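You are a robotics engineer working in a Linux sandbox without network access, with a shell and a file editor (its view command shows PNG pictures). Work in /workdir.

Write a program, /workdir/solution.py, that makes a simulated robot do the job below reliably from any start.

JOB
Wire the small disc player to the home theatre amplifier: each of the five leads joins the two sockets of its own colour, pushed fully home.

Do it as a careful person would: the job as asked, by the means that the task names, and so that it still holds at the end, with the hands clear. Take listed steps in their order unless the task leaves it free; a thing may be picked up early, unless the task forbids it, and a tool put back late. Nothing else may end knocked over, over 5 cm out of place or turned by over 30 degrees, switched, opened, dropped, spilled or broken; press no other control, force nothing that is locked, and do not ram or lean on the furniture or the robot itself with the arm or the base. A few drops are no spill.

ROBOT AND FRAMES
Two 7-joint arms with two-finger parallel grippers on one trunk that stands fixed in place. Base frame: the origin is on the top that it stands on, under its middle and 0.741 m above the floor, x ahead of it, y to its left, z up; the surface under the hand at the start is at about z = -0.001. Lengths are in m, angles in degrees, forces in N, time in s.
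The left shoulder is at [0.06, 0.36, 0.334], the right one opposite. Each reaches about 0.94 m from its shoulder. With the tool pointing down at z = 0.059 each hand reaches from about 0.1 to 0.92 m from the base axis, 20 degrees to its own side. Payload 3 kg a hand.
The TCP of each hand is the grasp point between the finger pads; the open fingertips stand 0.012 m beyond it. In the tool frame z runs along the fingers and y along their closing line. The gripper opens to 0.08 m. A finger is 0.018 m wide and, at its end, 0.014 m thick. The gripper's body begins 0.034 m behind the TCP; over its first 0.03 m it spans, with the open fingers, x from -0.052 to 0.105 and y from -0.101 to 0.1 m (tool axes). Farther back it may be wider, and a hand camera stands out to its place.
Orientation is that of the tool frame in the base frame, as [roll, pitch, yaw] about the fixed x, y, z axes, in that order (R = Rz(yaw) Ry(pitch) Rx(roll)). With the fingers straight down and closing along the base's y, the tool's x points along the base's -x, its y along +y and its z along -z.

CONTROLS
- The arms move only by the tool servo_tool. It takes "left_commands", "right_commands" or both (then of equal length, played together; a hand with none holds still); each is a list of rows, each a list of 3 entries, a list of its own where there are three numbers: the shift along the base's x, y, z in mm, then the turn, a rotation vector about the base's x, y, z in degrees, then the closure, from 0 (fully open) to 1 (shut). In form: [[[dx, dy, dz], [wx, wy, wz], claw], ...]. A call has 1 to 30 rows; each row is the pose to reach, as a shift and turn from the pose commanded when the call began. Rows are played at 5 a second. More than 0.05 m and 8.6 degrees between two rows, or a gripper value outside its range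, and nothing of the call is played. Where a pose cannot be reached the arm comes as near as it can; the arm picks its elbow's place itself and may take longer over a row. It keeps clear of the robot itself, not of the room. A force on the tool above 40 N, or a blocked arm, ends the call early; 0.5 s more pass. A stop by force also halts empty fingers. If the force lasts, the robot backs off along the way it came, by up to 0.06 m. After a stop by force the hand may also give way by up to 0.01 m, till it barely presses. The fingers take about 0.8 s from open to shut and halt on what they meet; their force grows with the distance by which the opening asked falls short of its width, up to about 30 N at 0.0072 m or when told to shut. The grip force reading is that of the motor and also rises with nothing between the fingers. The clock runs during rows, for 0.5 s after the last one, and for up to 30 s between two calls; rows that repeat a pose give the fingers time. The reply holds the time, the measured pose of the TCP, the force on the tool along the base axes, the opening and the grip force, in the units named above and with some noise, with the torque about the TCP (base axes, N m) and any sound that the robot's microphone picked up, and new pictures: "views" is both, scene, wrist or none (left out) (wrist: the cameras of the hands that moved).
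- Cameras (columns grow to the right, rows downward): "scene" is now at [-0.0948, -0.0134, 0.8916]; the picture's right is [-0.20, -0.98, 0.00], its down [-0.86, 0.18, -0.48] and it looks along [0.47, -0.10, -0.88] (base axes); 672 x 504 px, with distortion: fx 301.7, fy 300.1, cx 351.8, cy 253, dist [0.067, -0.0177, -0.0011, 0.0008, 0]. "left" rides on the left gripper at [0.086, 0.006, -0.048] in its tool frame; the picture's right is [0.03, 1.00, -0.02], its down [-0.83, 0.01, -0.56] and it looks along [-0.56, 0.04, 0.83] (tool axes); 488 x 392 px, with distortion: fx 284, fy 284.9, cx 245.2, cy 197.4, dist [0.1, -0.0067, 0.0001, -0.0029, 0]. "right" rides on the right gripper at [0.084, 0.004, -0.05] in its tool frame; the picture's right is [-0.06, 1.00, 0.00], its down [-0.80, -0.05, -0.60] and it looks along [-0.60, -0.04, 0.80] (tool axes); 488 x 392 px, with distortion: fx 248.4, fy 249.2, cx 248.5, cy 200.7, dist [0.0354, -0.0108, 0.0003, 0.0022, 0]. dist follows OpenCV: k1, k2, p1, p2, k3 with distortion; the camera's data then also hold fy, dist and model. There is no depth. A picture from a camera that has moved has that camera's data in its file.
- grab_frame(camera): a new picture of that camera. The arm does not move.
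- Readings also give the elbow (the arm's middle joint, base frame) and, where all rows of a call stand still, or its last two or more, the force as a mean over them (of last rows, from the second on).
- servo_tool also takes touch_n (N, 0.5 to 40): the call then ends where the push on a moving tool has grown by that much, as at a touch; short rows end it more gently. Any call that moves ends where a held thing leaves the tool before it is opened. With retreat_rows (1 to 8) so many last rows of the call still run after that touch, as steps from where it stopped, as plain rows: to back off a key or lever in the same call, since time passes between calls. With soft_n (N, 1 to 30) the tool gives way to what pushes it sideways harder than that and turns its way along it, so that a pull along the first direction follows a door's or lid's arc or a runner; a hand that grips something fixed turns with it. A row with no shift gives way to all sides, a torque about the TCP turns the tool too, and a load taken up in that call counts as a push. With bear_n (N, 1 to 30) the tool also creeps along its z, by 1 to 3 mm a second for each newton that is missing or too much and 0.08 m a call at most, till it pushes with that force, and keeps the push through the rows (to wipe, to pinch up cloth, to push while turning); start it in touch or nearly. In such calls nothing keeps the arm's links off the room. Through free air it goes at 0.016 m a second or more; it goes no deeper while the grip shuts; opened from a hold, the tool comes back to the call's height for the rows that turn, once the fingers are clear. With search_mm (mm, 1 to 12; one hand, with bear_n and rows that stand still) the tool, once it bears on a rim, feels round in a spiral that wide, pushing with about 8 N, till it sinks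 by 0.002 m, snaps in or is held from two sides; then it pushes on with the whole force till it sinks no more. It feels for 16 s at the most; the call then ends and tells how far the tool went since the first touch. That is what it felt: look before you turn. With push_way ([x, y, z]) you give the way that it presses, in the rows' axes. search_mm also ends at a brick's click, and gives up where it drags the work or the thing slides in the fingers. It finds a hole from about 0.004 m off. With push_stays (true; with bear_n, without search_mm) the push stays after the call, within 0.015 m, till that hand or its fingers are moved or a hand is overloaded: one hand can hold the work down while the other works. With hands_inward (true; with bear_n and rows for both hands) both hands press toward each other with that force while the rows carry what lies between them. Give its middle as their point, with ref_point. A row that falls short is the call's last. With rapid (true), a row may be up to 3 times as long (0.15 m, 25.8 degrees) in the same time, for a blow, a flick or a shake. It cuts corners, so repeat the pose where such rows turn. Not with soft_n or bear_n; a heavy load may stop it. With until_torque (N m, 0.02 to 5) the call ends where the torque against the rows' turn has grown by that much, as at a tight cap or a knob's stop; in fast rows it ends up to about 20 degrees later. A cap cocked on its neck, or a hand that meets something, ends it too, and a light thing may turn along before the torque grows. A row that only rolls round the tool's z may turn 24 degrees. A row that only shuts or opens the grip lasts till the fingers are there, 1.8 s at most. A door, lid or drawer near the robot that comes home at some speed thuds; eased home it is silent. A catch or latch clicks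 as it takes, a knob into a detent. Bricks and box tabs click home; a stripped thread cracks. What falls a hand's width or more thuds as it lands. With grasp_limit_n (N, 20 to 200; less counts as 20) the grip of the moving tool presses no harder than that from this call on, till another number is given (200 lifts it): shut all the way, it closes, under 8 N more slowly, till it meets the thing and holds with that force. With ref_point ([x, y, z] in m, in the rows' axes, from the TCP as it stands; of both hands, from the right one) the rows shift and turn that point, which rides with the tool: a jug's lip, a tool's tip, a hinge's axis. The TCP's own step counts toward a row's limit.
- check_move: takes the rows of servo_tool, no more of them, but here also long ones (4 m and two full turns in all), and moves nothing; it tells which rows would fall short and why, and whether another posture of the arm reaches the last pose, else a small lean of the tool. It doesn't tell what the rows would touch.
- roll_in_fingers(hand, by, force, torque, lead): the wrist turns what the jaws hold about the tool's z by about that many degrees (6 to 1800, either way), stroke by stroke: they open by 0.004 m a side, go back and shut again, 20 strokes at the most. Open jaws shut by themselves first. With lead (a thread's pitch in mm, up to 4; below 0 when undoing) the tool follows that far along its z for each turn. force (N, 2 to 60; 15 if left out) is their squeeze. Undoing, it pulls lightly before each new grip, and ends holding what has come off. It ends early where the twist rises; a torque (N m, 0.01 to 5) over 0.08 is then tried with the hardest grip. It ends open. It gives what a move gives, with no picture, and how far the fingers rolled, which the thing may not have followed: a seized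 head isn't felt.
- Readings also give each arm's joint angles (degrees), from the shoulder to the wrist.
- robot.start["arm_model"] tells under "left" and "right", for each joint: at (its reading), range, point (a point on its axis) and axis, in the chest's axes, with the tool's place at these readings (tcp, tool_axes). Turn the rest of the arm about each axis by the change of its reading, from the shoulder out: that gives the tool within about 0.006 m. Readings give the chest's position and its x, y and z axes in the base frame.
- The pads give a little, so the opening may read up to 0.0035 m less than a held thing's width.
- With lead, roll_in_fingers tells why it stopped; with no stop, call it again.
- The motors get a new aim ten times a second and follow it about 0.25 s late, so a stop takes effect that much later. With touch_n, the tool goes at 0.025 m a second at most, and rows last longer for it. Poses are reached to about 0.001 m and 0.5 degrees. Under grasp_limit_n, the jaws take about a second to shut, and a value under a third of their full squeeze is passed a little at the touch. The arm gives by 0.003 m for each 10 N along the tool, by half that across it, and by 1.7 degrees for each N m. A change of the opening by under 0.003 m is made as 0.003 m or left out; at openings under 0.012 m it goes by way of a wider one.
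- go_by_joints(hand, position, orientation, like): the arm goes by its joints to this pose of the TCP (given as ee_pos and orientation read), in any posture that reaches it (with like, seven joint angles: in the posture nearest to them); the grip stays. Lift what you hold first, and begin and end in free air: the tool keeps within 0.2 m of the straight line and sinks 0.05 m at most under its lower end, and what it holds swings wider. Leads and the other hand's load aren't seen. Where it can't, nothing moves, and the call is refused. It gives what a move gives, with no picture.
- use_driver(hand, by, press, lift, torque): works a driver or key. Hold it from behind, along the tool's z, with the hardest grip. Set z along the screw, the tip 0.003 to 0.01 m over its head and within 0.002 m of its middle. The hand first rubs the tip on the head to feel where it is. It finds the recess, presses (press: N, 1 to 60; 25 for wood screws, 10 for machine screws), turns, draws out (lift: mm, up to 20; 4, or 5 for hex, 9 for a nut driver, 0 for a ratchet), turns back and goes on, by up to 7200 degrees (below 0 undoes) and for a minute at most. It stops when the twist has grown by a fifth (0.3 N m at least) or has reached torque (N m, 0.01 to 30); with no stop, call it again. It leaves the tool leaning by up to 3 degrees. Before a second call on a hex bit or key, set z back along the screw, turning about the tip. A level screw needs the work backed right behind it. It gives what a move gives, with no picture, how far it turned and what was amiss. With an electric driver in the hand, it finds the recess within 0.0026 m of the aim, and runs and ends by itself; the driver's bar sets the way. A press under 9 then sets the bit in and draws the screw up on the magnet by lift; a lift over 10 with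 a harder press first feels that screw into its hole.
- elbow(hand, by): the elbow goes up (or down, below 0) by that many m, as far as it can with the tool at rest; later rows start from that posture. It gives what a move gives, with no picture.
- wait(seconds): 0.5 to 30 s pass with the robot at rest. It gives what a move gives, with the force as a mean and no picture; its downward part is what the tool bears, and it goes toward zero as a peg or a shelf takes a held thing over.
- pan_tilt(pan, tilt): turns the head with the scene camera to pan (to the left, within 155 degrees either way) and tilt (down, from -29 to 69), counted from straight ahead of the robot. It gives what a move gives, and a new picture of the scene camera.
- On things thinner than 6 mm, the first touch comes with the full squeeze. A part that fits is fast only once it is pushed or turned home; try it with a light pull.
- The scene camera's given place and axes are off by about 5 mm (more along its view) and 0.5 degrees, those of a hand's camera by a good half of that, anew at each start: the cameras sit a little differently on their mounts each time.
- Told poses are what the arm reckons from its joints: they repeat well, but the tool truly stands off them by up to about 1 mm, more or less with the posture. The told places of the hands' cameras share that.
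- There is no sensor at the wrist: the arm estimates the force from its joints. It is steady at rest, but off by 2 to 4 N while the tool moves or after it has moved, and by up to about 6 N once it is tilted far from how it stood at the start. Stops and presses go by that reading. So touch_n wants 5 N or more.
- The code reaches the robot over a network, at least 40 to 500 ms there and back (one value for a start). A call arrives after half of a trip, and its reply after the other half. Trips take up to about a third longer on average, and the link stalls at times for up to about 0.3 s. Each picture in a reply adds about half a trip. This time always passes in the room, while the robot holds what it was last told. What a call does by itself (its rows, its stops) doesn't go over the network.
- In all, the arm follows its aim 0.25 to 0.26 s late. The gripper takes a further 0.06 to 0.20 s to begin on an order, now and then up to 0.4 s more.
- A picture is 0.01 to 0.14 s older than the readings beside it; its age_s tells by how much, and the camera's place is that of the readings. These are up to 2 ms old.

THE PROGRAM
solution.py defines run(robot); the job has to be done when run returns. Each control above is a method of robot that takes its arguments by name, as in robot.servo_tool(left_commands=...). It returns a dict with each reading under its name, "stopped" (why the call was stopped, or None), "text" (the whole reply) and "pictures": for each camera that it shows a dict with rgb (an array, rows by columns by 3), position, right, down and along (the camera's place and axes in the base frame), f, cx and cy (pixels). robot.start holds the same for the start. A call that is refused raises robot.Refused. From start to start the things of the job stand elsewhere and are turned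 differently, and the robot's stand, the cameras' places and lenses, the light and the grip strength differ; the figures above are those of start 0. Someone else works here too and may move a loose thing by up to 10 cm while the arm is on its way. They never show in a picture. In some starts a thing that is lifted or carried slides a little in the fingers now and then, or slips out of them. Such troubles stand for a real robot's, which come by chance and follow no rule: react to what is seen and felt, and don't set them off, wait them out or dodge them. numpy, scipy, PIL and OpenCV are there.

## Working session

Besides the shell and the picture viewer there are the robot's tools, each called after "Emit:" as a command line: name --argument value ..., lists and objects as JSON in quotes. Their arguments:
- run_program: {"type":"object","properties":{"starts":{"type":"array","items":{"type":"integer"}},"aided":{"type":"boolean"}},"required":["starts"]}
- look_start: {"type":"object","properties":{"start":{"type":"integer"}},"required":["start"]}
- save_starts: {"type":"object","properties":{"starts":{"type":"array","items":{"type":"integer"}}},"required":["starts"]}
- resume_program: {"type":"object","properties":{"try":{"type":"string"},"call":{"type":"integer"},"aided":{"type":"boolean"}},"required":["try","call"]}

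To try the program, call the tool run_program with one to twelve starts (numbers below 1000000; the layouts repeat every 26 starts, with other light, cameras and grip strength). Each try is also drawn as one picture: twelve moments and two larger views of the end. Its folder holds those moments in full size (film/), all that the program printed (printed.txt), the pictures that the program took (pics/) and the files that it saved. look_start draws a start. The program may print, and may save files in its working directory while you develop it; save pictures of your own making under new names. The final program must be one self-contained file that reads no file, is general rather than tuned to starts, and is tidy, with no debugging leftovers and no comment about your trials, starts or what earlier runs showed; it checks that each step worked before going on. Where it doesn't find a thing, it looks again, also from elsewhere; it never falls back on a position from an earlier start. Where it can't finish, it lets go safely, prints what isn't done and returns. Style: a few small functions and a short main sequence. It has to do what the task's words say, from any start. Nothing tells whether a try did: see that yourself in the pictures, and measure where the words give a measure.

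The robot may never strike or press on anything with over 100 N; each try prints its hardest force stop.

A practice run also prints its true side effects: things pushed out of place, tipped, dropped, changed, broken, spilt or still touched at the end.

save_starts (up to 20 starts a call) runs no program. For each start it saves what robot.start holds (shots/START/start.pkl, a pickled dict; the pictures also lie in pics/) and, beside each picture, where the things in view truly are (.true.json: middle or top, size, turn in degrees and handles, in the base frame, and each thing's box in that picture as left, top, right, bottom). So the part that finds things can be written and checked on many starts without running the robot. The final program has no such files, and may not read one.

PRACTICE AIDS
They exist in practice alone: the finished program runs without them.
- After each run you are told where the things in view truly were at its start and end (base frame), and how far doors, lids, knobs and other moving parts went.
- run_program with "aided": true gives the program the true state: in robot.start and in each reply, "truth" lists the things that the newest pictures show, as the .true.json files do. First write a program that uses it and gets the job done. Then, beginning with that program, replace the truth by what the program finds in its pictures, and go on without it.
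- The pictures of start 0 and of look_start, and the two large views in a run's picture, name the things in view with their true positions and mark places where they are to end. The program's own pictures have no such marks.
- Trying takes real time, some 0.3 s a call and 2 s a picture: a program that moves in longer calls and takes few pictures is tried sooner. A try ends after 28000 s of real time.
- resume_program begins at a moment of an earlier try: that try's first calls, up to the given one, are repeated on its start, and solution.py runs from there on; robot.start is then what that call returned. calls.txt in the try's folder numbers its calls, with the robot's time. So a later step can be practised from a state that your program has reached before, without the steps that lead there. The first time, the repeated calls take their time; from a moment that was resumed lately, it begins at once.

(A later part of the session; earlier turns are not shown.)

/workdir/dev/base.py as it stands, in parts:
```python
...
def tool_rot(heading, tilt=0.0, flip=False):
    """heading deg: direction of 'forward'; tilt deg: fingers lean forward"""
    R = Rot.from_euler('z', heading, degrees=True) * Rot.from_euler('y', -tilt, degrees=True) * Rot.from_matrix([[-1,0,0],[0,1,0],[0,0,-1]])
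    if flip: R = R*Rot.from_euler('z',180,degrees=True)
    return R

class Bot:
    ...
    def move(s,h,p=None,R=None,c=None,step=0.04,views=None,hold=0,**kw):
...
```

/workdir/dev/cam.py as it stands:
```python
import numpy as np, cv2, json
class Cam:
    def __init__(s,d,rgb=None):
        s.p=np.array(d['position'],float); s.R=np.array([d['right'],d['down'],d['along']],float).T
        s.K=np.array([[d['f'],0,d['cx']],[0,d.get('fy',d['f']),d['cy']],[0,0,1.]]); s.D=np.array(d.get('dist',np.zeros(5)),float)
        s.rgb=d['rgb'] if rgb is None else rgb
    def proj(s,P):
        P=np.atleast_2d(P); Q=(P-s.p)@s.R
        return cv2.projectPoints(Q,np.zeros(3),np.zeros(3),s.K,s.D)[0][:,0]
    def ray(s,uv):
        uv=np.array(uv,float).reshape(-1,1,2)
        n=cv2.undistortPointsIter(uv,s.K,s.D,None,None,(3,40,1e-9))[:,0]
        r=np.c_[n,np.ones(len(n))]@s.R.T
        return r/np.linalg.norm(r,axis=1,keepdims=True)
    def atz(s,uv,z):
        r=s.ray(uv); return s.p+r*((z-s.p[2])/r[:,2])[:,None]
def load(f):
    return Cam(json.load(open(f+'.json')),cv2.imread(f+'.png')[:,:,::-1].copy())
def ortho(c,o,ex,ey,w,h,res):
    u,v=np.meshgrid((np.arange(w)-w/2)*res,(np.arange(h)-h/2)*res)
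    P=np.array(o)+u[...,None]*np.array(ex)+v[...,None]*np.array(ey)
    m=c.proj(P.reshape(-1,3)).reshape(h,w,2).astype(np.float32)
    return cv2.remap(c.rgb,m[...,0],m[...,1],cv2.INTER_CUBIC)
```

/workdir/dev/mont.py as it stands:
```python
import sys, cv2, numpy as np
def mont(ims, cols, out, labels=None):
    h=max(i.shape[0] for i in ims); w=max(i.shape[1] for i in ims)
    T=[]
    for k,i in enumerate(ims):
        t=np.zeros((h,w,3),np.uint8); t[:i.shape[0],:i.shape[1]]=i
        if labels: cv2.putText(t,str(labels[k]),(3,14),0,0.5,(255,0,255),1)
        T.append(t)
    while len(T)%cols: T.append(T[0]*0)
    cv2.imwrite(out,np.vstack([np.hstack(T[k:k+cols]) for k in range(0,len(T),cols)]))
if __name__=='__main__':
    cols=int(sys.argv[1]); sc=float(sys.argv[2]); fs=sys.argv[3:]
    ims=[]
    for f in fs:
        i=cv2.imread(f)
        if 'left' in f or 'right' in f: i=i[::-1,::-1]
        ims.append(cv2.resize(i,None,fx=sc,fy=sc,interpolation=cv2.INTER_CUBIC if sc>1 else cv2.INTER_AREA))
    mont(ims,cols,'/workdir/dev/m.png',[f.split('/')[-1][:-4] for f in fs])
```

```bash
cd /workdir/runs; grep -E '^(left|right)|  q' 007_start11/log.txt | sed 's/T \[.*gap [0-9. ]*//; s/real.*pos/pos/; s/; the commanded.*//; s/\[(.*//; s/the force on the tool//; s/(the readings.*//' | paste - - | cut -c1-240 | sed -n '2,38p'; grep -E '^(left|right)' 007_start16/log.txt | grep 'limit' | cut -c1-300
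```

```text
left t 5.2 pos [0.3791, 0.1397, 0.1598] [180.0, 10.2, 179.9] F [-0.1, 1.8, 3.4] None	      q [13.7, -10.8, 22.9, 163.6, -5.9, 18.2, 41.9] [0.0678, 0.325, 0.6591] []
left t 7.8 pos [0.4301, 0.2266, 0.0774] [-179.8, 19.8, -179.9] F [-0.4, 1.3, 2.5] None	      q [-16.8, 13.1, 25.5, 151.0, -108.1, 8.2, 114.1] [0.2079, 0.368, 0.6252] []
left t 9.3 pos [0.444, 0.2209, 0.0281] [-180.0, 20.2, 180.0] F [0.2, 0.6, 2.5] None	      q [-28.1, 27.9, 36.9, 145.5, -118.3, 19.5, 119.0] [0.2651, 0.4139, 0.5818] []
left t 11.6 pos [0.4529, 0.2221, 0.0285] [-179.9, 20.1, 180.0] F [-1.5, 1.9, 2.2] None	      q [-31.6, 29.7, 39.5, 144.7, -116.7, 20.8, 115.5] [0.268, 0.4261, 0.5771] []
left t 14.2 pos [0.457, 0.2216, 0.0292] [-179.6, 19.7, 179.5] F [-18.4, 1.6, 8.8] None	      q [-31.4, 29.9, 39.0, 144.0, -115.4, 19.9, 113.5] [0.2689, 0.4271, 0.5762] []
left t 15.7 pos [0.4235, 0.2222, 0.0279] [-179.9, 20.3, -180.0] F [-0.3, 0.4, 3.7] None	      q [-38.4, 30.2, 46.4, 149.4, -120.3, 24.8, 118.5] [0.2601, 0.443, 0.5781] []
left t 17.9 pos [0.4233, 0.2222, 0.1285] [180.0, -0.1, 161.8] F [-0.7, 0.0, 1.6] None	      q [-78.3, 18.7, 91.6, 156.0, -39.1, 30.6, 30.3] [0.1609, 0.4399, 0.634] []
left t 20.0 pos [0.5463, 0.1887, 0.1098] [-180.0, -0.3, 161.9] F [-1.5, 0.3, 1.7] None	      q [-40.0, 31.9, 56.9, 131.3, -44.5, 39.3, 31.8] [0.262, 0.439, 0.5789] []
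left t 21.2 pos [0.5461, 0.1883, 0.0797] [180.0, 0.0, 162.0] F [-0.1, 0.2, 1.6] None	      q [-35.5, 35.0, 51.3, 130.5, -48.9, 36.5, 34.8] [0.2791, 0.4369, 0.5631] []
left t 23.8 pose now lies on the row's line, as far along as the tool got	      q [-34.3, 36.0, 49.7, 130.0, -50.1, 35.7, 35.5] [0.2848, 0.4372, 0.5579] []
left t 25.6 pos [0.5467, 0.1881, 0.0707] [180.0, 0.0, 161.9] F [-5.5, 4.2, 21.2] None	      q [-34.1, 36.0, 49.6, 130.0, -50.0, 35.7, 35.5] [0.2849, 0.436, 0.558] []
left t 27.3 pos [0.5398, 0.1904, 0.0704] [-180.0, 0.6, 162.0] F [8.3, -2.1, 16.0] None	      q [-34.6, 34.8, 49.5, 131.8, -50.6, 34.1, 36.2] [0.2802, 0.436, 0.5631] []
left t 29.4 pos [0.5282, 0.1942, 0.0706] [-180.0, 0.6, 162.0] F [7.6, 0.4, 19.6] None	      q [-35.6, 33.3, 49.9, 134.2, -50.6, 32.8, 36.6] [0.2741, 0.4362, 0.5689] []
left t 31.5 pos [0.5166, 0.1976, 0.0705] [-180.0, 0.5, 162.0] F [6.6, -0.4, 16.9] None	      q [-36.6, 31.9, 50.3, 136.4, -50.6, 31.6, 36.9] [0.268, 0.4351, 0.5741] []
left t 33.7 pos [0.5123, 0.1996, 0.163] [-180.0, 0.1, 162.0] F [-1.1, 1.2, 1.6] None	      q [-57.1, 20.0, 74.5, 139.7, -31.6, 39.1, 24.1] [0.1971, 0.4251, 0.623] []
left t 36.2 pos [0.3994, 0.3993, 0.2997] [-180.0, 0.2, 162.0] F [-0.7, 1.5, 1.5] None	      q [-130.1, 56.7, 128.5, 154.2, -42.8, 74.3, 11.2] [-0.0429, 0.582, 0.5499] []
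right t 38.9 pos [0.4002, -0.1502, 0.1595] [-179.6, 10.0, 179.9] F [0.3, -1.4, 1.4] None	      q [5.9, -8.9, 27.6, 161.3, -5.4, 18.6, 38.6] [0.0791, -0.3199, 0.6581] []
right t 42.1 pos [0.4575, -0.131, 0.0776] [-180.0, 19.7, -179.9] F [1.5, -0.5, -0.1] None	      q [6.4, 17.2, 16.1, 143.8, -85.0, 11.7, 103.9] [0.2261, -0.3189, 0.6121] []
right t 43.9 pose is now the measured one	      q [7.9, 27.1, 14.0, 136.4, -99.5, 12.9, 116.9] [0.2712, -0.311, 0.5789] 
right t 46.1 pos [0.4812, -0.1287, 0.0332] [179.6, 20.6, -180.0] F [-3.9, -2.4, 3.4] None	      q [7.7, 27.4, 13.7, 135.3, -98.9, 12.5, 115.8] [0.272, -0.3118, 0.5778] 
right t 49.0 pose now lies on the row's line, as far along as the tool got	      q [7.5, 27.5, 13.7, 135.0, -97.6, 11.9, 113.7] [0.2719, -0.312, 0.5769] 
right t 50.6 pos [0.4444, -0.1274, 0.0336] [179.5, 20.4, -179.6] F [0.8, -1.5, -0.1] None	      q [-10.0, 28.3, 33.1, 140.7, -105.0, 21.0, 118.9] [0.275, -0.352, 0.5798] 
right t 52.1 pos [0.4483, -0.1309, 0.0393] [-179.8, 14.9, -174.1] F [0.2, 0.1, -1.6] None	      q [-11.1, 27.5, 32.0, 141.2, -90.7, 17.0, 98.7] [0.273, -0.3571, 0.5818] 
right t 56.2 pose now lies on the row's line, as far along as the tool got	      q [-11.5, 30.8, 31.6, 136.1, -84.5, 18.0, 90.3] [0.2859, -0.362, 0.5699] 
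right t 57.4 pos [0.4483, -0.1321, 0.0407] [179.7, 12.4, -174.2] F [1.5, -1.5, -0.4] None	      q [-12.2, 27.4, 32.5, 141.7, -83.3, 16.3, 91.2] [0.2721, -0.36, 0.5831] 
right t 61.7 pose now lies on the row's line, as far along as the tool got	      q [-12.8, 30.8, 32.7, 136.5, -77.2, 18.1, 83.2] [0.2859, -0.366, 0.5698] 
right t 62.9 pos [0.4488, -0.1313, 0.0406] [180.0, 9.5, -173.9] F [1.0, -0.4, 0.5] None	      q [-13.5, 27.8, 34.1, 141.9, -74.7, 17.5, 82.7] [0.2729, -0.3631, 0.582] 
right t 67.0 pose now lies on the row's line, as far along as the tool got	      q [-14.4, 31.3, 34.9, 136.6, -68.9, 20.1, 75.2] [0.2869, -0.3689, 0.569] 
right t 68.2 pos [0.4482, -0.1319, 0.0374] [179.9, 12.1, -173.7] F [2.2, 0.2, 0.4] None	      q [-9.6, 27.3, 30.0, 141.5, -82.6, 15.4, 90.5] [0.2719, -0.3541, 0.5821] 
right t 72.3 pose now lies on the row's line, as far along as the tool got	      q [-10.6, 30.7, 30.6, 136.3, -75.9, 17.3, 81.9] [0.286, -0.3592, 0.57] 
right t 73.5 pos [0.449, -0.1317, 0.0372] [-180.0, 15.0, -174.3] F [2.5, -0.4, 0.3] None	      q [-6.4, 26.7, 27.1, 140.9, -90.7, 14.6, 99.7] [0.2708, -0.3459, 0.5832] 
right t 77.5 pose now lies on the row's line, as far along as the tool got	      q [-7.1, 29.8, 27.1, 136.1, -83.4, 15.7, 90.5] [0.2839, -0.3501, 0.572] 
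right t 78.8 pos [0.4485, -0.1321, 0.0346] [-179.9, 15.5, -173.7] F [2.1, -0.3, 0.4] None	      q [-5.2, 26.9, 25.9, 140.6, -92.9, 14.3, 101.4] [0.2721, -0.3431, 0.5821] 
right t 82.4 pose now lies on the row's line, as far along as the tool got	      q [-5.8, 29.3, 25.8, 136.6, -86.6, 14.8, 93.5] [0.2821, -0.3461, 0.5731] 
right t 83.6 pos [0.4484, -0.1314, 0.0391] [-179.9, 15.4, -173.7] F [1.9, -1.1, 0.6] None	      q [-4.9, 26.0, 25.8, 141.0, -91.1, 13.9, 100.0] [0.2679, -0.342, 0.5851] 
left t 11.1 real 1.6 cmd [0.4444 0.1236 0.028 ] pos [0.4355, 0.1235, 0.0303] [-179.8, 19.8, 179.8] F [-0.1, -0.1, 1.2] T [-0.13, -0.03, -0.18] gap 0.0002 0.1 stopped in row 5 (left hand): the force on the tool passed its limit at 40 N (the readings are from after the stop); the commanded pose is now
right t 31.5 real 0.7 cmd [ 0.5137 -0.201   0.028 ] pos [0.5126, -0.2012, 0.0308] [179.7, 20.0, 179.9] F [0.0, 1.6, 0.8] T [-0.18, -0.27, -0.05] gap 0.0 0.2 stopped in row 2 (right hand): the force on the tool passed its limit at 196 N (the readings are from after the stop); the commanded pose is no
```

```bash
cd /workdir && cat dev/base.py > solution.py; cat >> solution.py <<'EOF'
def hv(a): return np.array([np.cos(np.radians(a)),np.sin(np.radians(a)),0])
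BOX={}
def tr(r):
    for x in r['truth']:
        if 'signal' not in x['name']: BOX[x['name'][0]]=x
    print('      truth',[(x['name'][:6],x['centre'],x.get('yaw')) for x in r['truth'] if 'signal' not in x['name']],r['left_wrist_force'],r['right_wrist_force'])
def el(robot,h,by):
    r=robot.elbow(hand=h,by=by); print('ELBOW',by,r['t'],r[h+'_joint angles'],r[h+'_elbow'],r[h+'_ee_pos'],r['stopped'],[l for l in r['text'].split('\n') if not l.startswith(('left','right','chest','head','t:'))])
def run(robot):
    import sys; sys.stdout=open('log.txt','w')
    b=Bot(robot); Z=np.array([0,0,1.]); tr(robot.start)
    b.move('right',[0.4,-0.3,0.3],views='both'); tr(b.last)
    tr(b.move('left',[0.38,0.14,0.16],tool_rot(0,10),c=1,views='both'))
    aa=BOX['h']['yaw']+90
    for k,h in (('s','left'),('h','right')):
        if h=='right':
            b.move('left',[0.4,0.4,0.3]); el(robot,'left',0.3); el(robot,'left',0.3); tr(b.move('right',[0.4,-0.15,0.16],tool_rot(0,10),c=1,views='both'))
        x=BOX[k]; a=x['yaw']+90; n=hv(a); z0=x['foot_top_z'][0]
        f=np.array(x['centre'])-n*x['size'][1]/2; f[2]=x['foot_top_z'][1]-0.005
        b.move(h,f-n*0.04+Z*0.05,tool_rot(a,10))
        b.move(h,f-n*0.025); el(robot,h,0.1)
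        for i in range(12):
            r=b.move(h,b.p[h]+hv(aa if robot.start['head pan, tilt'][0]>-3 else a)*0.01,step=0.004,touch_n=30,views='wrist'); tr(r)
            if r['stopped'] or r[h+'_wrist_force'][0]<-25: break
        b.move(h,b.p[h]-hv(0)*0.04)
        b.move(h,b.p[h]+Z*0.1); el(robot,h,0.1)
        if k=='s':
            x=BOX[k]; a=x['yaw']+90; c=np.array(x['centre'])
            b.move(h,c+hv(a+90)*0.17+Z*0.12,tool_rot(a,-10),c=0,views='wrist')
            b.move(h,c+hv(a+90)*0.25+Z*0.08-hv(a)*0.03,tool_rot(a-20,5),c=0,views='wrist')
            t=time.time()
            r=robot.go_by_joints(hand='left',position=[0.4,0.1,0.2],orientation=[180,0,180],like=[37,0,0,145,0,35,37]); print('GO',r['t'],time.time()-t,r[h+'_joint angles'],r[h+'_ee_pos'],r[h+'_orientation'],[l for l in r['text'].split('\n') if not l.startswith(('left','right','chest','head','t:'))])
            b.p[h]=np.array([0.4,0.1,0.2]); b.R[h]=tool_rot(0,0)
    sys.stdout.flush()
EOF
```

```text
(no output)
```

Emit:
run_program --starts '[11,16]' --aided true

```text
start 11: the program crashed; ended at 6 s after 2 calls; force stops 0; side effects: none; picture: runs/008_start11/film.png
truly, at the start (base frame, m): green signal lead middle [0.313, 0.317, -0.005]; green signal plug middle [0.424, 0.353, -0.002], turned 75.0 degrees; green signal plug middle [0.451, 0.3, -0.002], turned 74.0 degrees; white signal lead middle [0.24, 0.173, -0.005]; white signal plug middle [0.368, 0.138, -0.002], turned 45.0 degrees; white signal plug middle [0.315, 0.053, -0.002], turned 55.0 degrees; yellow signal lead middle [0.322, -0.023, -0.005]; yellow signal plug middle [0.387, 0.086, -0.002], turned 166.0 degrees; yellow signal plug middle [0.464, -0.006, -0.002], turned 120.0 degrees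; red signal lead middle [0.252, -0.099, -0.005]; red signal plug middle [0.379, -0.089, -0.002], turned 83.0 degrees; red signal plug middle [0.374, -0.15, -0.002], turned 62.0 degrees; blue signal lead middle [0.336, -0.254, -0.005]; blue signal plug middle [0.414, -0.175, -0.002], turned 99.0 degrees; blue signal plug middle [0.475, -0.21, -0.002], turned 124.0 degrees; small disc player middle [0.552, 0.186, 0.026], turned -108.0 degrees
truly, at the end (base frame, m): green signal lead middle [0.313, 0.317, -0.005]; green signal plug middle [0.424, 0.353, -0.002], turned 75.0 degrees; green signal plug middle [0.451, 0.3, -0.002], turned 74.0 degrees; white signal lead middle [0.24, 0.173, -0.005]; white signal plug middle [0.368, 0.138, -0.002], turned 45.0 degrees; white signal plug middle [0.315, 0.053, -0.002], turned 55.0 degrees; yellow signal lead middle [0.322, -0.023, -0.005]; yellow signal plug middle [0.387, 0.086, -0.002], turned 166.0 degrees; yellow signal plug middle [0.464, -0.006, -0.002], turned 120.0 degrees; red signal lead middle [0.252, -0.099, -0.005]; red signal plug middle [0.379, -0.089, -0.002], turned 83.0 degrees; red signal plug middle [0.374, -0.15, -0.002], turned 62.0 degrees; blue signal lead middle [0.336, -0.254, -0.005]; blue signal plug middle [0.414, -0.175, -0.002], turned 99.0 degrees; blue signal plug middle [0.475, -0.21, -0.002], turned 124.0 degrees; small disc player middle [0.552, 0.186, 0.026], turned -108.0 degrees
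Traceback (most recent call last):
  File "solution.py", line 49, in run
    aa=BOX['h']['yaw']+90
       ~~~^^^^^
KeyError: 'h'

start 16: the program crashed; ended at 4 s after 2 calls; force stops 0; side effects: none; picture: runs/008_start16/film.png
truly, at the start (base frame, m): green signal lead middle [0.22, 0.195, -0.005]; green signal plug middle [0.353, 0.183, -0.002], turned 53.0 degrees; green signal plug middle [0.322, 0.122, -0.002], turned 97.0 degrees; white signal lead middle [0.239, 0.022, -0.005]; white signal plug middle [0.368, 0.094, -0.002], turned 115.0 degrees; white signal plug middle [0.362, -0.013, -0.002], turned 95.0 degrees; yellow signal lead middle [0.265, -0.124, -0.005]; yellow signal plug middle [0.392, -0.131, -0.002], turned 104.0 degrees; yellow signal plug middle [0.388, -0.154, -0.002], turned 91.0 degrees; red signal lead middle [0.326, -0.195, -0.005]; red signal plug middle [0.458, -0.165, -0.002], turned 82.0 degrees; red signal plug middle [0.451, -0.223, -0.002], turned 82.0 degrees; blue signal lead middle [0.298, -0.313, -0.005]; blue signal plug middle [0.427, -0.283, -0.002], turned 102.0 degrees; blue signal plug middle [0.421, -0.38, -0.002], turned 71.0 degrees; small disc player middle [0.529, 0.112, 0.026], turned -95.0 degrees
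truly, at the end (base frame, m): green signal lead middle [0.22, 0.195, -0.005]; green signal plug middle [0.353, 0.183, -0.002], turned 53.0 degrees; green signal plug middle [0.322, 0.122, -0.002], turned 97.0 degrees; white signal lead middle [0.239, 0.022, -0.005]; white signal plug middle [0.368, 0.094, -0.002], turned 115.0 degrees; white signal plug middle [0.362, -0.013, -0.002], turned 95.0 degrees; yellow signal lead middle [0.265, -0.124, -0.005]; yellow signal plug middle [0.392, -0.131, -0.002], turned 104.0 degrees; yellow signal plug middle [0.388, -0.154, -0.002], turned 91.0 degrees; red signal lead middle [0.326, -0.195, -0.005]; red signal plug middle [0.458, -0.165, -0.002], turned 82.0 degrees; red signal plug middle [0.451, -0.223, -0.002], turned 82.0 degrees; blue signal lead middle [0.298, -0.313, -0.005]; blue signal plug middle [0.427, -0.283, -0.002], turned 102.0 degrees; blue signal plug middle [0.421, -0.38, -0.002], turned 71.0 degrees; small disc player middle [0.529, 0.112, 0.026], turned -95.0 degrees
Traceback (most recent call last):
  File "solution.py", line 49, in run
    aa=BOX['h']['yaw']+90
       ~~~^^^^^
KeyError: 'h'
```

```bash
cd /workdir/runs; for d in $(ls -d 0* | tail -2); do echo $d; grep -E 'truth' $d/log.txt | uniq | cut -c13-; done; grep -B2 -E 'ELBOW|GO' $d/log.txt | sed 's/F \[.*//; s/real.*pos/pos/'
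```

```text
008_start11
[('small ', [0.552, 0.186, 0.026], -108.0)] [0.0, 0.0, 0.0] [0.0, 0.0, 0.0]
[('small ', [0.552, 0.186, 0.026], -108.0)] [0.7, 0.2, 0.1] [0.2, 0.6, -0.6]
[('small ', [0.552, 0.186, 0.026], -108.0)] [0.0, 0.5, 2.8] [0.2, 0.6, -0.6]
008_start16
[('small ', [0.529, 0.112, 0.026], -95.0)] [0.0, 0.0, 0.0] [0.0, 0.0, 0.0]
[('small ', [0.529, 0.112, 0.026], -95.0)] [0.1, 0.1, 0.0] [1.3, 0.6, -0.3]
[('small ', [0.529, 0.112, 0.026], -95.0)] [-1.1, -0.1, 0.8] [0.6, 1.1, -0.1]
```

```bash
cd /workdir && sed -i "s/aa=BOX\['h'\]\['yaw'\]+90/aa=10/" solution.py
```

```text
(no output)
```

Emit:
run_program --starts '[11,16]' --aided true

```text
start 11: the program ran to its end; ended at 57 s after 29 calls; force stops 2, the hardest at 157 N; side effects: none; picture: runs/009_start11/film.png
truly, at the start (base frame, m): green signal lead middle [0.313, 0.317, -0.005]; green signal plug middle [0.424, 0.353, -0.002], turned 75.0 degrees; green signal plug middle [0.451, 0.3, -0.002], turned 74.0 degrees; white signal lead middle [0.24, 0.173, -0.005]; white signal plug middle [0.368, 0.138, -0.002], turned 45.0 degrees; white signal plug middle [0.315, 0.053, -0.002], turned 55.0 degrees; yellow signal lead middle [0.322, -0.023, -0.005]; yellow signal plug middle [0.387, 0.086, -0.002], turned 166.0 degrees; yellow signal plug middle [0.464, -0.006, -0.002], turned 120.0 degrees; red signal lead middle [0.252, -0.099, -0.005]; red signal plug middle [0.379, -0.089, -0.002], turned 83.0 degrees; red signal plug middle [0.374, -0.15, -0.002], turned 62.0 degrees; blue signal lead middle [0.336, -0.254, -0.005]; blue signal plug middle [0.414, -0.175, -0.002], turned 99.0 degrees; blue signal plug middle [0.475, -0.21, -0.002], turned 124.0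 degrees; small disc player middle [0.552, 0.186, 0.026], turned -108.0 degrees
truly, at the end (base frame, m): green signal lead middle [0.313, 0.317, -0.005]; green signal plug middle [0.424, 0.353, -0.002], turned 75.0 degrees; green signal plug middle [0.451, 0.3, -0.002], turned 74.0 degrees; white signal lead middle [0.24, 0.173, -0.005]; white signal plug middle [0.368, 0.138, -0.002], turned 45.0 degrees; white signal plug middle [0.315, 0.053, -0.002], turned 55.0 degrees; yellow signal lead middle [0.322, -0.023, -0.005]; yellow signal plug middle [0.387, 0.086, -0.002], turned 166.0 degrees; yellow signal plug middle [0.464, -0.006, -0.002], turned 120.0 degrees; red signal lead middle [0.252, -0.099, -0.005]; red signal plug middle [0.379, -0.089, -0.002], turned 83.0 degrees; red signal plug middle [0.374, -0.15, -0.002], turned 62.0 degrees; blue signal lead middle [0.336, -0.254, -0.005]; blue signal plug middle [0.414, -0.175, -0.002], turned 99.0 degrees; blue signal plug middle [0.475, -0.21, -0.002], turned 124.0 degrees; home theatre amplifier middle [0.598, -0.116, 0.04], turned -89.0 degrees

start 16: the program ran to its end; ended at 38 s after 30 calls; force stops 1, the hardest at 196 N; side effects: none; picture: runs/009_start16/film.png
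truly, at the start (base frame, m): green signal lead middle [0.22, 0.195, -0.005]; green signal plug middle [0.353, 0.183, -0.002], turned 53.0 degrees; green signal plug middle [0.322, 0.122, -0.002], turned 97.0 degrees; white signal lead middle [0.239, 0.022, -0.005]; white signal plug middle [0.368, 0.094, -0.002], turned 115.0 degrees; white signal plug middle [0.362, -0.013, -0.002], turned 95.0 degrees; yellow signal lead middle [0.265, -0.124, -0.005]; yellow signal plug middle [0.392, -0.131, -0.002], turned 104.0 degrees; yellow signal plug middle [0.388, -0.154, -0.002], turned 91.0 degrees; red signal lead middle [0.326, -0.195, -0.005]; red signal plug middle [0.458, -0.165, -0.002], turned 82.0 degrees; red signal plug middle [0.451, -0.223, -0.002], turned 82.0 degrees; blue signal lead middle [0.298, -0.313, -0.005]; blue signal plug middle [0.427, -0.283, -0.002], turned 102.0 degrees; blue signal plug middle [0.421, -0.38, -0.002], turned 71.0 degrees; small disc player middle [0.529, 0.112, 0.026], turned -95.0 degrees
truly, at the end (base frame, m): green signal lead middle [0.22, 0.195, -0.005]; green signal plug middle [0.353, 0.183, -0.002], turned 53.0 degrees; green signal plug middle [0.322, 0.122, -0.002], turned 97.0 degrees; white signal lead middle [0.239, 0.022, -0.005]; white signal plug middle [0.368, 0.094, -0.002], turned 115.0 degrees; white signal plug middle [0.362, -0.013, -0.002], turned 95.0 degrees; yellow signal lead middle [0.265, -0.124, -0.005]; yellow signal plug middle [0.392, -0.131, -0.002], turned 104.0 degrees; yellow signal plug middle [0.388, -0.154, -0.002], turned 91.0 degrees; red signal lead middle [0.326, -0.195, -0.005]; red signal plug middle [0.458, -0.165, -0.002], turned 82.0 degrees; red signal plug middle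 [0.451, -0.223, -0.002], turned 82.0 degrees; blue signal lead middle [0.298, -0.313, -0.005]; blue signal plug middle [0.427, -0.283, -0.002], turned 102.0 degrees; blue signal plug middle [0.421, -0.38, -0.002], turned 71.0 degrees; home theatre amplifier middle [0.631, -0.181, 0.04], turned -80.0 degrees
```

```bash
cd /workdir/runs; for d in $(ls -d 0* | tail -2); do echo $d; grep -E 'truth' $d/log.txt | uniq | cut -c13-; done; grep -B2 -E 'ELBOW|GO' $d/log.txt | sed 's/F \[.*//; s/real.*pos/pos/'
```

```text
009_start11
[('small ', [0.552, 0.186, 0.026], -108.0)] [0.0, 0.0, 0.0] [0.0, 0.0, 0.0]
[('small ', [0.552, 0.186, 0.026], -108.0)] [0.7, 0.2, 0.1] [0.2, 0.6, -0.6]
[('small ', [0.552, 0.186, 0.026], -108.0)] [0.0, 0.5, 2.8] [0.2, 0.6, -0.6]
[('small ', [0.552, 0.186, 0.026], -108.0), ('home t', [0.586, -0.117, 0.04], -84.0)] [0.2, 3.1, 1.7] [0.4, 0.1, -0.1]
[('small ', [0.555, 0.185, 0.026], -108.0), ('home t', [0.586, -0.117, 0.04], -84.0)] [-6.5, 2.6, 1.8] [0.5, 0.2, -0.1]
[('small ', [0.558, 0.182, 0.026], -106.0), ('home t', [0.586, -0.117, 0.04], -84.0)] [-23.7, -3.3, 1.5] [0.4, 0.2, -0.1]
[('small ', [0.561, 0.179, 0.026], -104.0), ('home t', [0.586, -0.117, 0.04], -84.0)] [-2.9, 4.1, 2.5] [0.7, -0.4, 0.5]
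[('home t', [0.586, -0.117, 0.04], -84.0)] [-0.2, 0.1, 1.8] [0.8, -1.4, 1.2]
[('home t', [0.586, -0.117, 0.04], -84.0)] [-1.3, 0.5, 1.5] [0.0, 0.4, 0.1]
[('home t', [0.586, -0.117, 0.04], -84.0)] [-1.4, 0.6, 1.5] [-16.4, -2.8, 0.3]
[('home t', [0.593, -0.115, 0.04], -86.0)] [-1.2, 0.7, 1.6] [-23.3, 3.5, -0.7]
[('home t', [0.598, -0.116, 0.04], -89.0)] [-1.4, 0.6, 1.7] [-1.7, 0.3, 1.9]
009_start16
[('small ', [0.529, 0.112, 0.026], -95.0)] [0.0, 0.0, 0.0] [0.0, 0.0, 0.0]
[('small ', [0.529, 0.112, 0.026], -95.0)] [0.0, -0.7, -0.4] [1.5, 0.5, -0.8]
[('small ', [0.529, 0.112, 0.026], -95.0)] [0.2, -0.2, 1.3] [0.9, 1.1, -0.7]
[('small ', [0.529, 0.112, 0.026], -95.0)] [-0.4, 0.0, 0.6] [0.5, 0.6, -0.3]
[('small ', [0.53, 0.112, 0.026], -95.0)] [-8.9, -0.5, 0.5] [0.6, 0.5, -0.4]
[('small ', [0.541, 0.111, 0.026], -95.0)] [-9.1, 1.4, 0.3] [0.4, 0.6, -0.3]
[('small ', [0.549, 0.11, 0.026], -95.0)] [-10.3, 1.6, 0.5] [0.7, 0.5, -0.4]
[('small ', [0.556, 0.104, 0.026], -92.0)] [-20.8, -4.9, -0.2] [0.4, 0.5, -0.2]
[('small ', [0.558, 0.105, 0.026], -90.0)] [-2.6, 0.9, -0.8] [0.6, 0.2, 0.2]
[('home t', [0.627, -0.181, 0.04], -80.0)] [-0.6, 0.5, 0.3] [1.5, 2.1, -1.4]
[('home t', [0.627, -0.181, 0.04], -80.0), ('small ', [0.558, 0.105, 0.026], -90.0)] [-0.5, 0.8, 0.3] [0.7, 0.9, -0.5]
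[('home t', [0.627, -0.181, 0.04], -80.0), ('small ', [0.558, 0.105, 0.026], -90.0)] [-0.5, 0.8, 0.4] [-11.8, -1.3, -0.1]
[('home t', [0.631, -0.181, 0.04], -80.0), ('small ', [0.558, 0.105, 0.026], -90.0)] [-0.5, 0.8, 0.3] [-30.3, -3.8, 0.0]
left t 5.7 pos [0.4143, 0.1219, 0.0541] [-180.0, 9.8, 175.2] 
      q [27.4, 17.3, -0.7, 150.7, -49.3, 4.6, 70.9] [0.2139, 0.2811, 0.6111] []
ELBOW 0.1 6.5 [27.4, 17.2, -0.7, 150.7, -49.3, 4.5, 70.9] [0.2129, 0.282, 0.612] [0.4143, 0.1219, 0.0544] None []
--
left t 15.6 pos [0.4166, 0.1272, 0.1505] [-179.9, 8.6, 174.5] 
      q [11.8, -2.6, 21.4, 156.3, -9.4, 18.7, 36.5] [0.1151, 0.318, 0.6529] [('stops so far', '1, the hardest at 196 N')]
ELBOW 0.1 16.4 [11.8, -2.5, 21.3, 156.2, -9.8, 18.7, 36.8] [0.1161, 0.3181, 0.6529] [0.417, 0.1269, 0.1503] None ['stops so far: 1, the hardest at 196 N']
--
left t 20.0 pos [0.528, 0.3553, 0.1063] [179.8, 5.2, 159.8] 
      q [-8.8, 11.0, 8.7, 146.8, -0.3, 17.4, -20.2] [0.2011, 0.369, 0.6292] [('stops so far', '1, the hardest at 196 N')]
GO 22.1 1.2781684398651123 [35.5, -8.0, 2.0, 149.9, 0.2, 38.0, 37.3] [0.3994, 0.0997, 0.2] [179.9, 0.1, -180.0] ['stops so far: 1, the hardest at 196 N']
left t 24.4 pos [0.3994, 0.4004, 0.2998] [-179.9, 0.0, 179.9] 
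      q [14.3, -37.6, -20.6, 156.9, -14.3, 59.7, 4.9] [-0.0611, 0.4209, 0.6309] [('stops so far', '1, the hardest at 196 N')]
ELBOW 0.3 25.4 [5.9, -36.1, -12.5, 157.0, -8.5, 58.7, 0.2] [-0.0588, 0.3901, 0.637] [0.3999, 0.4002, 0.2998] None ['stops so far: 1, the hardest at 196 N']
ELBOW 0.3 26.3 [6.0, -36.1, -12.5, 157.0, -8.6, 58.7, 0.2] [-0.0588, 0.3901, 0.637] [0.3999, 0.4002, 0.2999] None ['stops so far: 1, the hardest at 196 N']
--
right t 30.3 pos [0.5136, -0.2014, 0.0824] [-179.9, 10.0, -169.9] 
      q [-6.4, 18.0, 19.9, 144.5, -37.8, 10.7, 38.7] [0.234, -0.3512, 0.611] [('stops so far', '1, the hardest at 196 N')]
ELBOW 0.1 31.2 [-6.5, 17.9, 19.9, 144.6, -37.7, 10.6, 38.6] [0.2331, -0.3511, 0.6111] [0.5133, -0.2016, 0.0827] None ['stops so far: 1, the hardest at 196 N']
--
right t 36.8 pos [0.5029, -0.1956, 0.1832] [-179.9, 10.0, -169.9] 
      q [-16.7, -1.8, 37.4, 149.0, -2.1, 22.6, 12.6] [0.1279, -0.3281, 0.6521] [('stops so far', '1, the hardest at 196 N')]
ELBOW 0.1 37.7 [-16.6, -1.7, 37.3, 148.9, -2.5, 22.6, 12.9] [0.1279, -0.3281, 0.6521] [0.5033, -0.1956, 0.1831] None ['stops so far: 1, the hardest at 196 N']
```

```bash
cd /workdir/runs; for d in 009_start11 009_start16; do echo $d; grep -E '^(left|right)' $d/log.txt | grep -B3 -A1 limit | sed 's/real [0-9.]* //; s/(the readings.*//' | cut -c1-290; done; cd 009_start16/pics; python3 /workdir/dev/mont.py 4 0.9 $(ls *left.png | tail -6 | head -4)
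```

```text
009_start11
left t 12.6 cmd [0.4531 0.2181 0.053 ] pos [0.4532, 0.218, 0.0527] [-179.9, 10.1, 162.1] F [0.2, 3.1, 1.7] T [-0.43, 0.06, -0.01] gap 0.0 21.9 None
left t 14.4 cmd [0.4626 0.215  0.053 ] pos [0.46, 0.2159, 0.0519] [180.0, 9.7, 162.1] F [-6.5, 2.6, 1.8] T [-0.06, 0.24, 0.09] gap 0.0 22.5 None
left t 16.3 cmd [0.4721 0.212  0.053 ] pos [0.4627, 0.211, 0.0495] [-179.9, 9.0, 161.7] F [-23.7, -3.3, 1.5] T [-0.05, 0.27, 0.14] gap 0.0 22.2 None
left t 18.4 cmd [0.4816 0.2089 0.053 ] pos [0.4647, 0.2069, 0.0471] [-179.6, 7.9, 161.7] F [-2.9, 4.1, 2.5] T [-0.05, -0.07, 0.16] gap 0.0003 1.4 stopped in row 3 (left hand): the force on the tool passed its limit at 120 N 
left t 19.9 cmd [0.4247 0.2069 0.0471] pos [0.4249, 0.2063, 0.0484] [-179.7, 8.3, 161.5] F [-0.9, 0.6, 1.9] T [0.3, 0.01, -0.03] gap 0.0 0.1 None
--
right t 46.0 cmd [ 0.4826 -0.1279  0.082 ] pos [0.4826, -0.1282, 0.0818] [-179.7, 9.9, -174.0] F [0.0, 0.4, 0.1] T [-0.04, -0.02, 0.13] gap 0.0 22.6 None
right t 47.9 cmd [ 0.4925 -0.1268  0.082 ] pos [0.4866, -0.1269, 0.0806] [-179.6, 9.3, -173.8] F [-16.4, -2.8, 0.3] T [0.11, 0.29, 0.16] gap 0.0 22.7 None
right t 49.8 cmd [ 0.5025 -0.1258  0.082 ] pos [0.4939, -0.1227, 0.0802] [-179.8, 9.1, -173.7] F [-23.3, 3.5, -0.7] T [0.2, 0.16, 0.01] gap 0.0 22.4 None
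right t 51.8 cmd [ 0.5124 -0.1247  0.082 ] pos [0.4976, -0.1217, 0.079] [-179.7, 8.4, -173.6] F [-1.7, 0.3, 1.9] T [-0.1, 0.07, 0.06] gap 0.0 0.6 stopped in row 3 (right hand): the force on the tool passed its limit at 157 N 
right t 53.2 cmd [ 0.4576 -0.1217  0.079 ] pos [0.4583, -0.1218, 0.0792] [-179.7, 8.7, -173.5] F [1.5, 0.6, 0.8] T [-0.06, 0.27, 0.12] gap 0.0 0.0 None
009_start16
left t 10.0 cmd [0.444  0.1272 0.054 ] pos [0.4407, 0.1275, 0.0528] [179.9, 9.5, 175.0] F [-9.1, 1.4, 0.3] T [-0.13, 0.03, -0.08] gap 0.0 26.3 None
left t 11.2 cmd [0.4538 0.129  0.054 ] pos [0.4495, 0.1294, 0.052] [179.9, 9.3, 175.0] F [-10.3, 1.6, 0.5] T [-0.07, 0.08, -0.09] gap 0.0 26.2 None
left t 12.3 cmd [0.4637 0.1307 0.054 ] pos [0.4554, 0.1288, 0.0522] [-180.0, 9.0, 175.0] F [-20.8, -4.9, -0.2] T [-0.04, 0.32, 0.16] gap 0.0 25.5 None
left t 13.7 cmd [0.4735 0.1324 0.054 ] pos [0.4565, 0.1269, 0.0504] [179.9, 8.5, 174.6] F [-2.6, 0.9, -0.8] T [-0.23, 0.05, 0.07] gap 0.0 0.1 stopped in row 3 (left hand): the force on the tool passed its limit at 196 N 
left t 14.5 cmd [0.4165 0.1269 0.0504] pos [0.4167, 0.1269, 0.051] [-180.0, 8.8, 174.5] F [-1.0, -0.3, 0.3] T [0.2, 0.03, 0.05] gap 0.0 0.1 None
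```

View /workdir/dev/m.png

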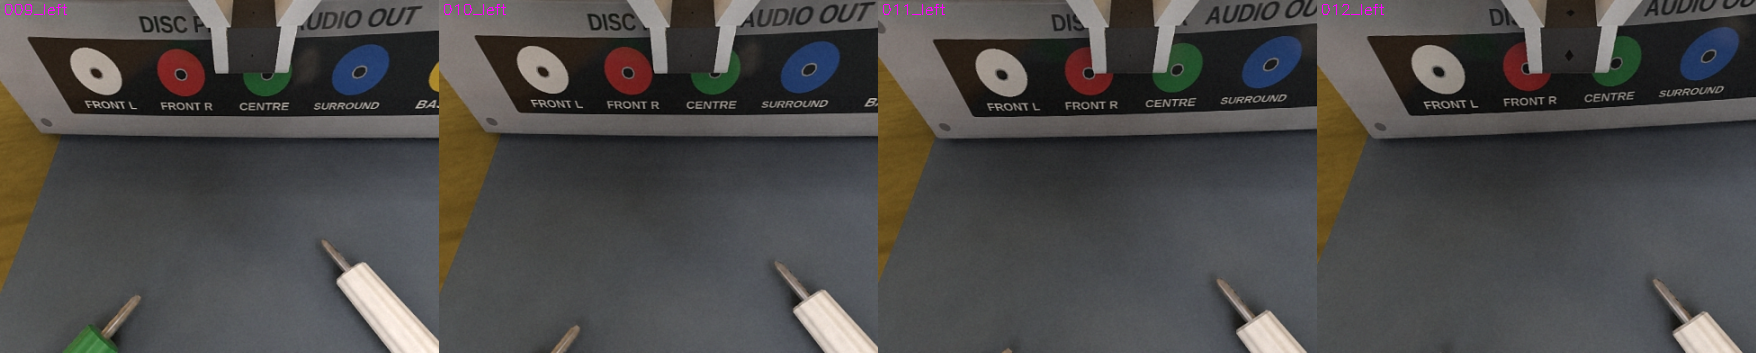

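```bash
cd /workdir/dev; cat > t5.py <<'EOF'
from cam import *
from mont import mont
import glob,pickle
from scipy.spatial.transform import Rotation as Rot
acc=[];acc2=[]
def grid(im,n):
    im=im.copy(); h,w=im.shape[:2]
    im[h//2%n::n,::4]=(255,255,0); im[::4,w//2%n::n]=(255,255,0); im[h//2,::2]=(255,0,0); im[::2,w//2]=(255,0,0); return im
cams=[]
for f in sorted(glob.glob('../shots/*/start.pkl')):
    d=pickle.load(open(f,'rb'))
    for h in('left','right'):
        c=Cam(d['pictures'][h]); R=Rot.from_euler('xyz',d[h+'_orientation'],degrees=True).as_matrix(); p=np.array(d[h+'_ee_pos'])
        cams.append(np.r_[(c.p-p)@R,np.degrees(np.arcsin(c.R[:,2]@R[:,0])),c.K[0,0],c.proj(p-R[:,2]*0.0+R[:,0]*-0.017)[0]])
        acc.append(ortho(c,p+R[:,0]*0.009,R[:,1],R[:,2],1400,400,1e-4))
cams=np.array(cams); print(cams.min(0).round(3),cams.max(0).round(3))
ims=[grid(np.mean(acc,0).astype(np.uint8),100)]+[grid(acc[k],100) for k in (0,7)]
mont([i[:,:,::-1] for i in ims],1,'m.png')
EOF
python3 t5.py
```

```text
[ 8.40000e-02 -7.00000e-03 -5.40000e-02 -3.91020e+01  2.32500e+02
  2.06052e+02  3.06903e+02] [ 9.40000e-02  7.00000e-03 -4.70000e-02 -2.94130e+01  3.02300e+02
  2.92812e+02  4.14916e+02]
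```

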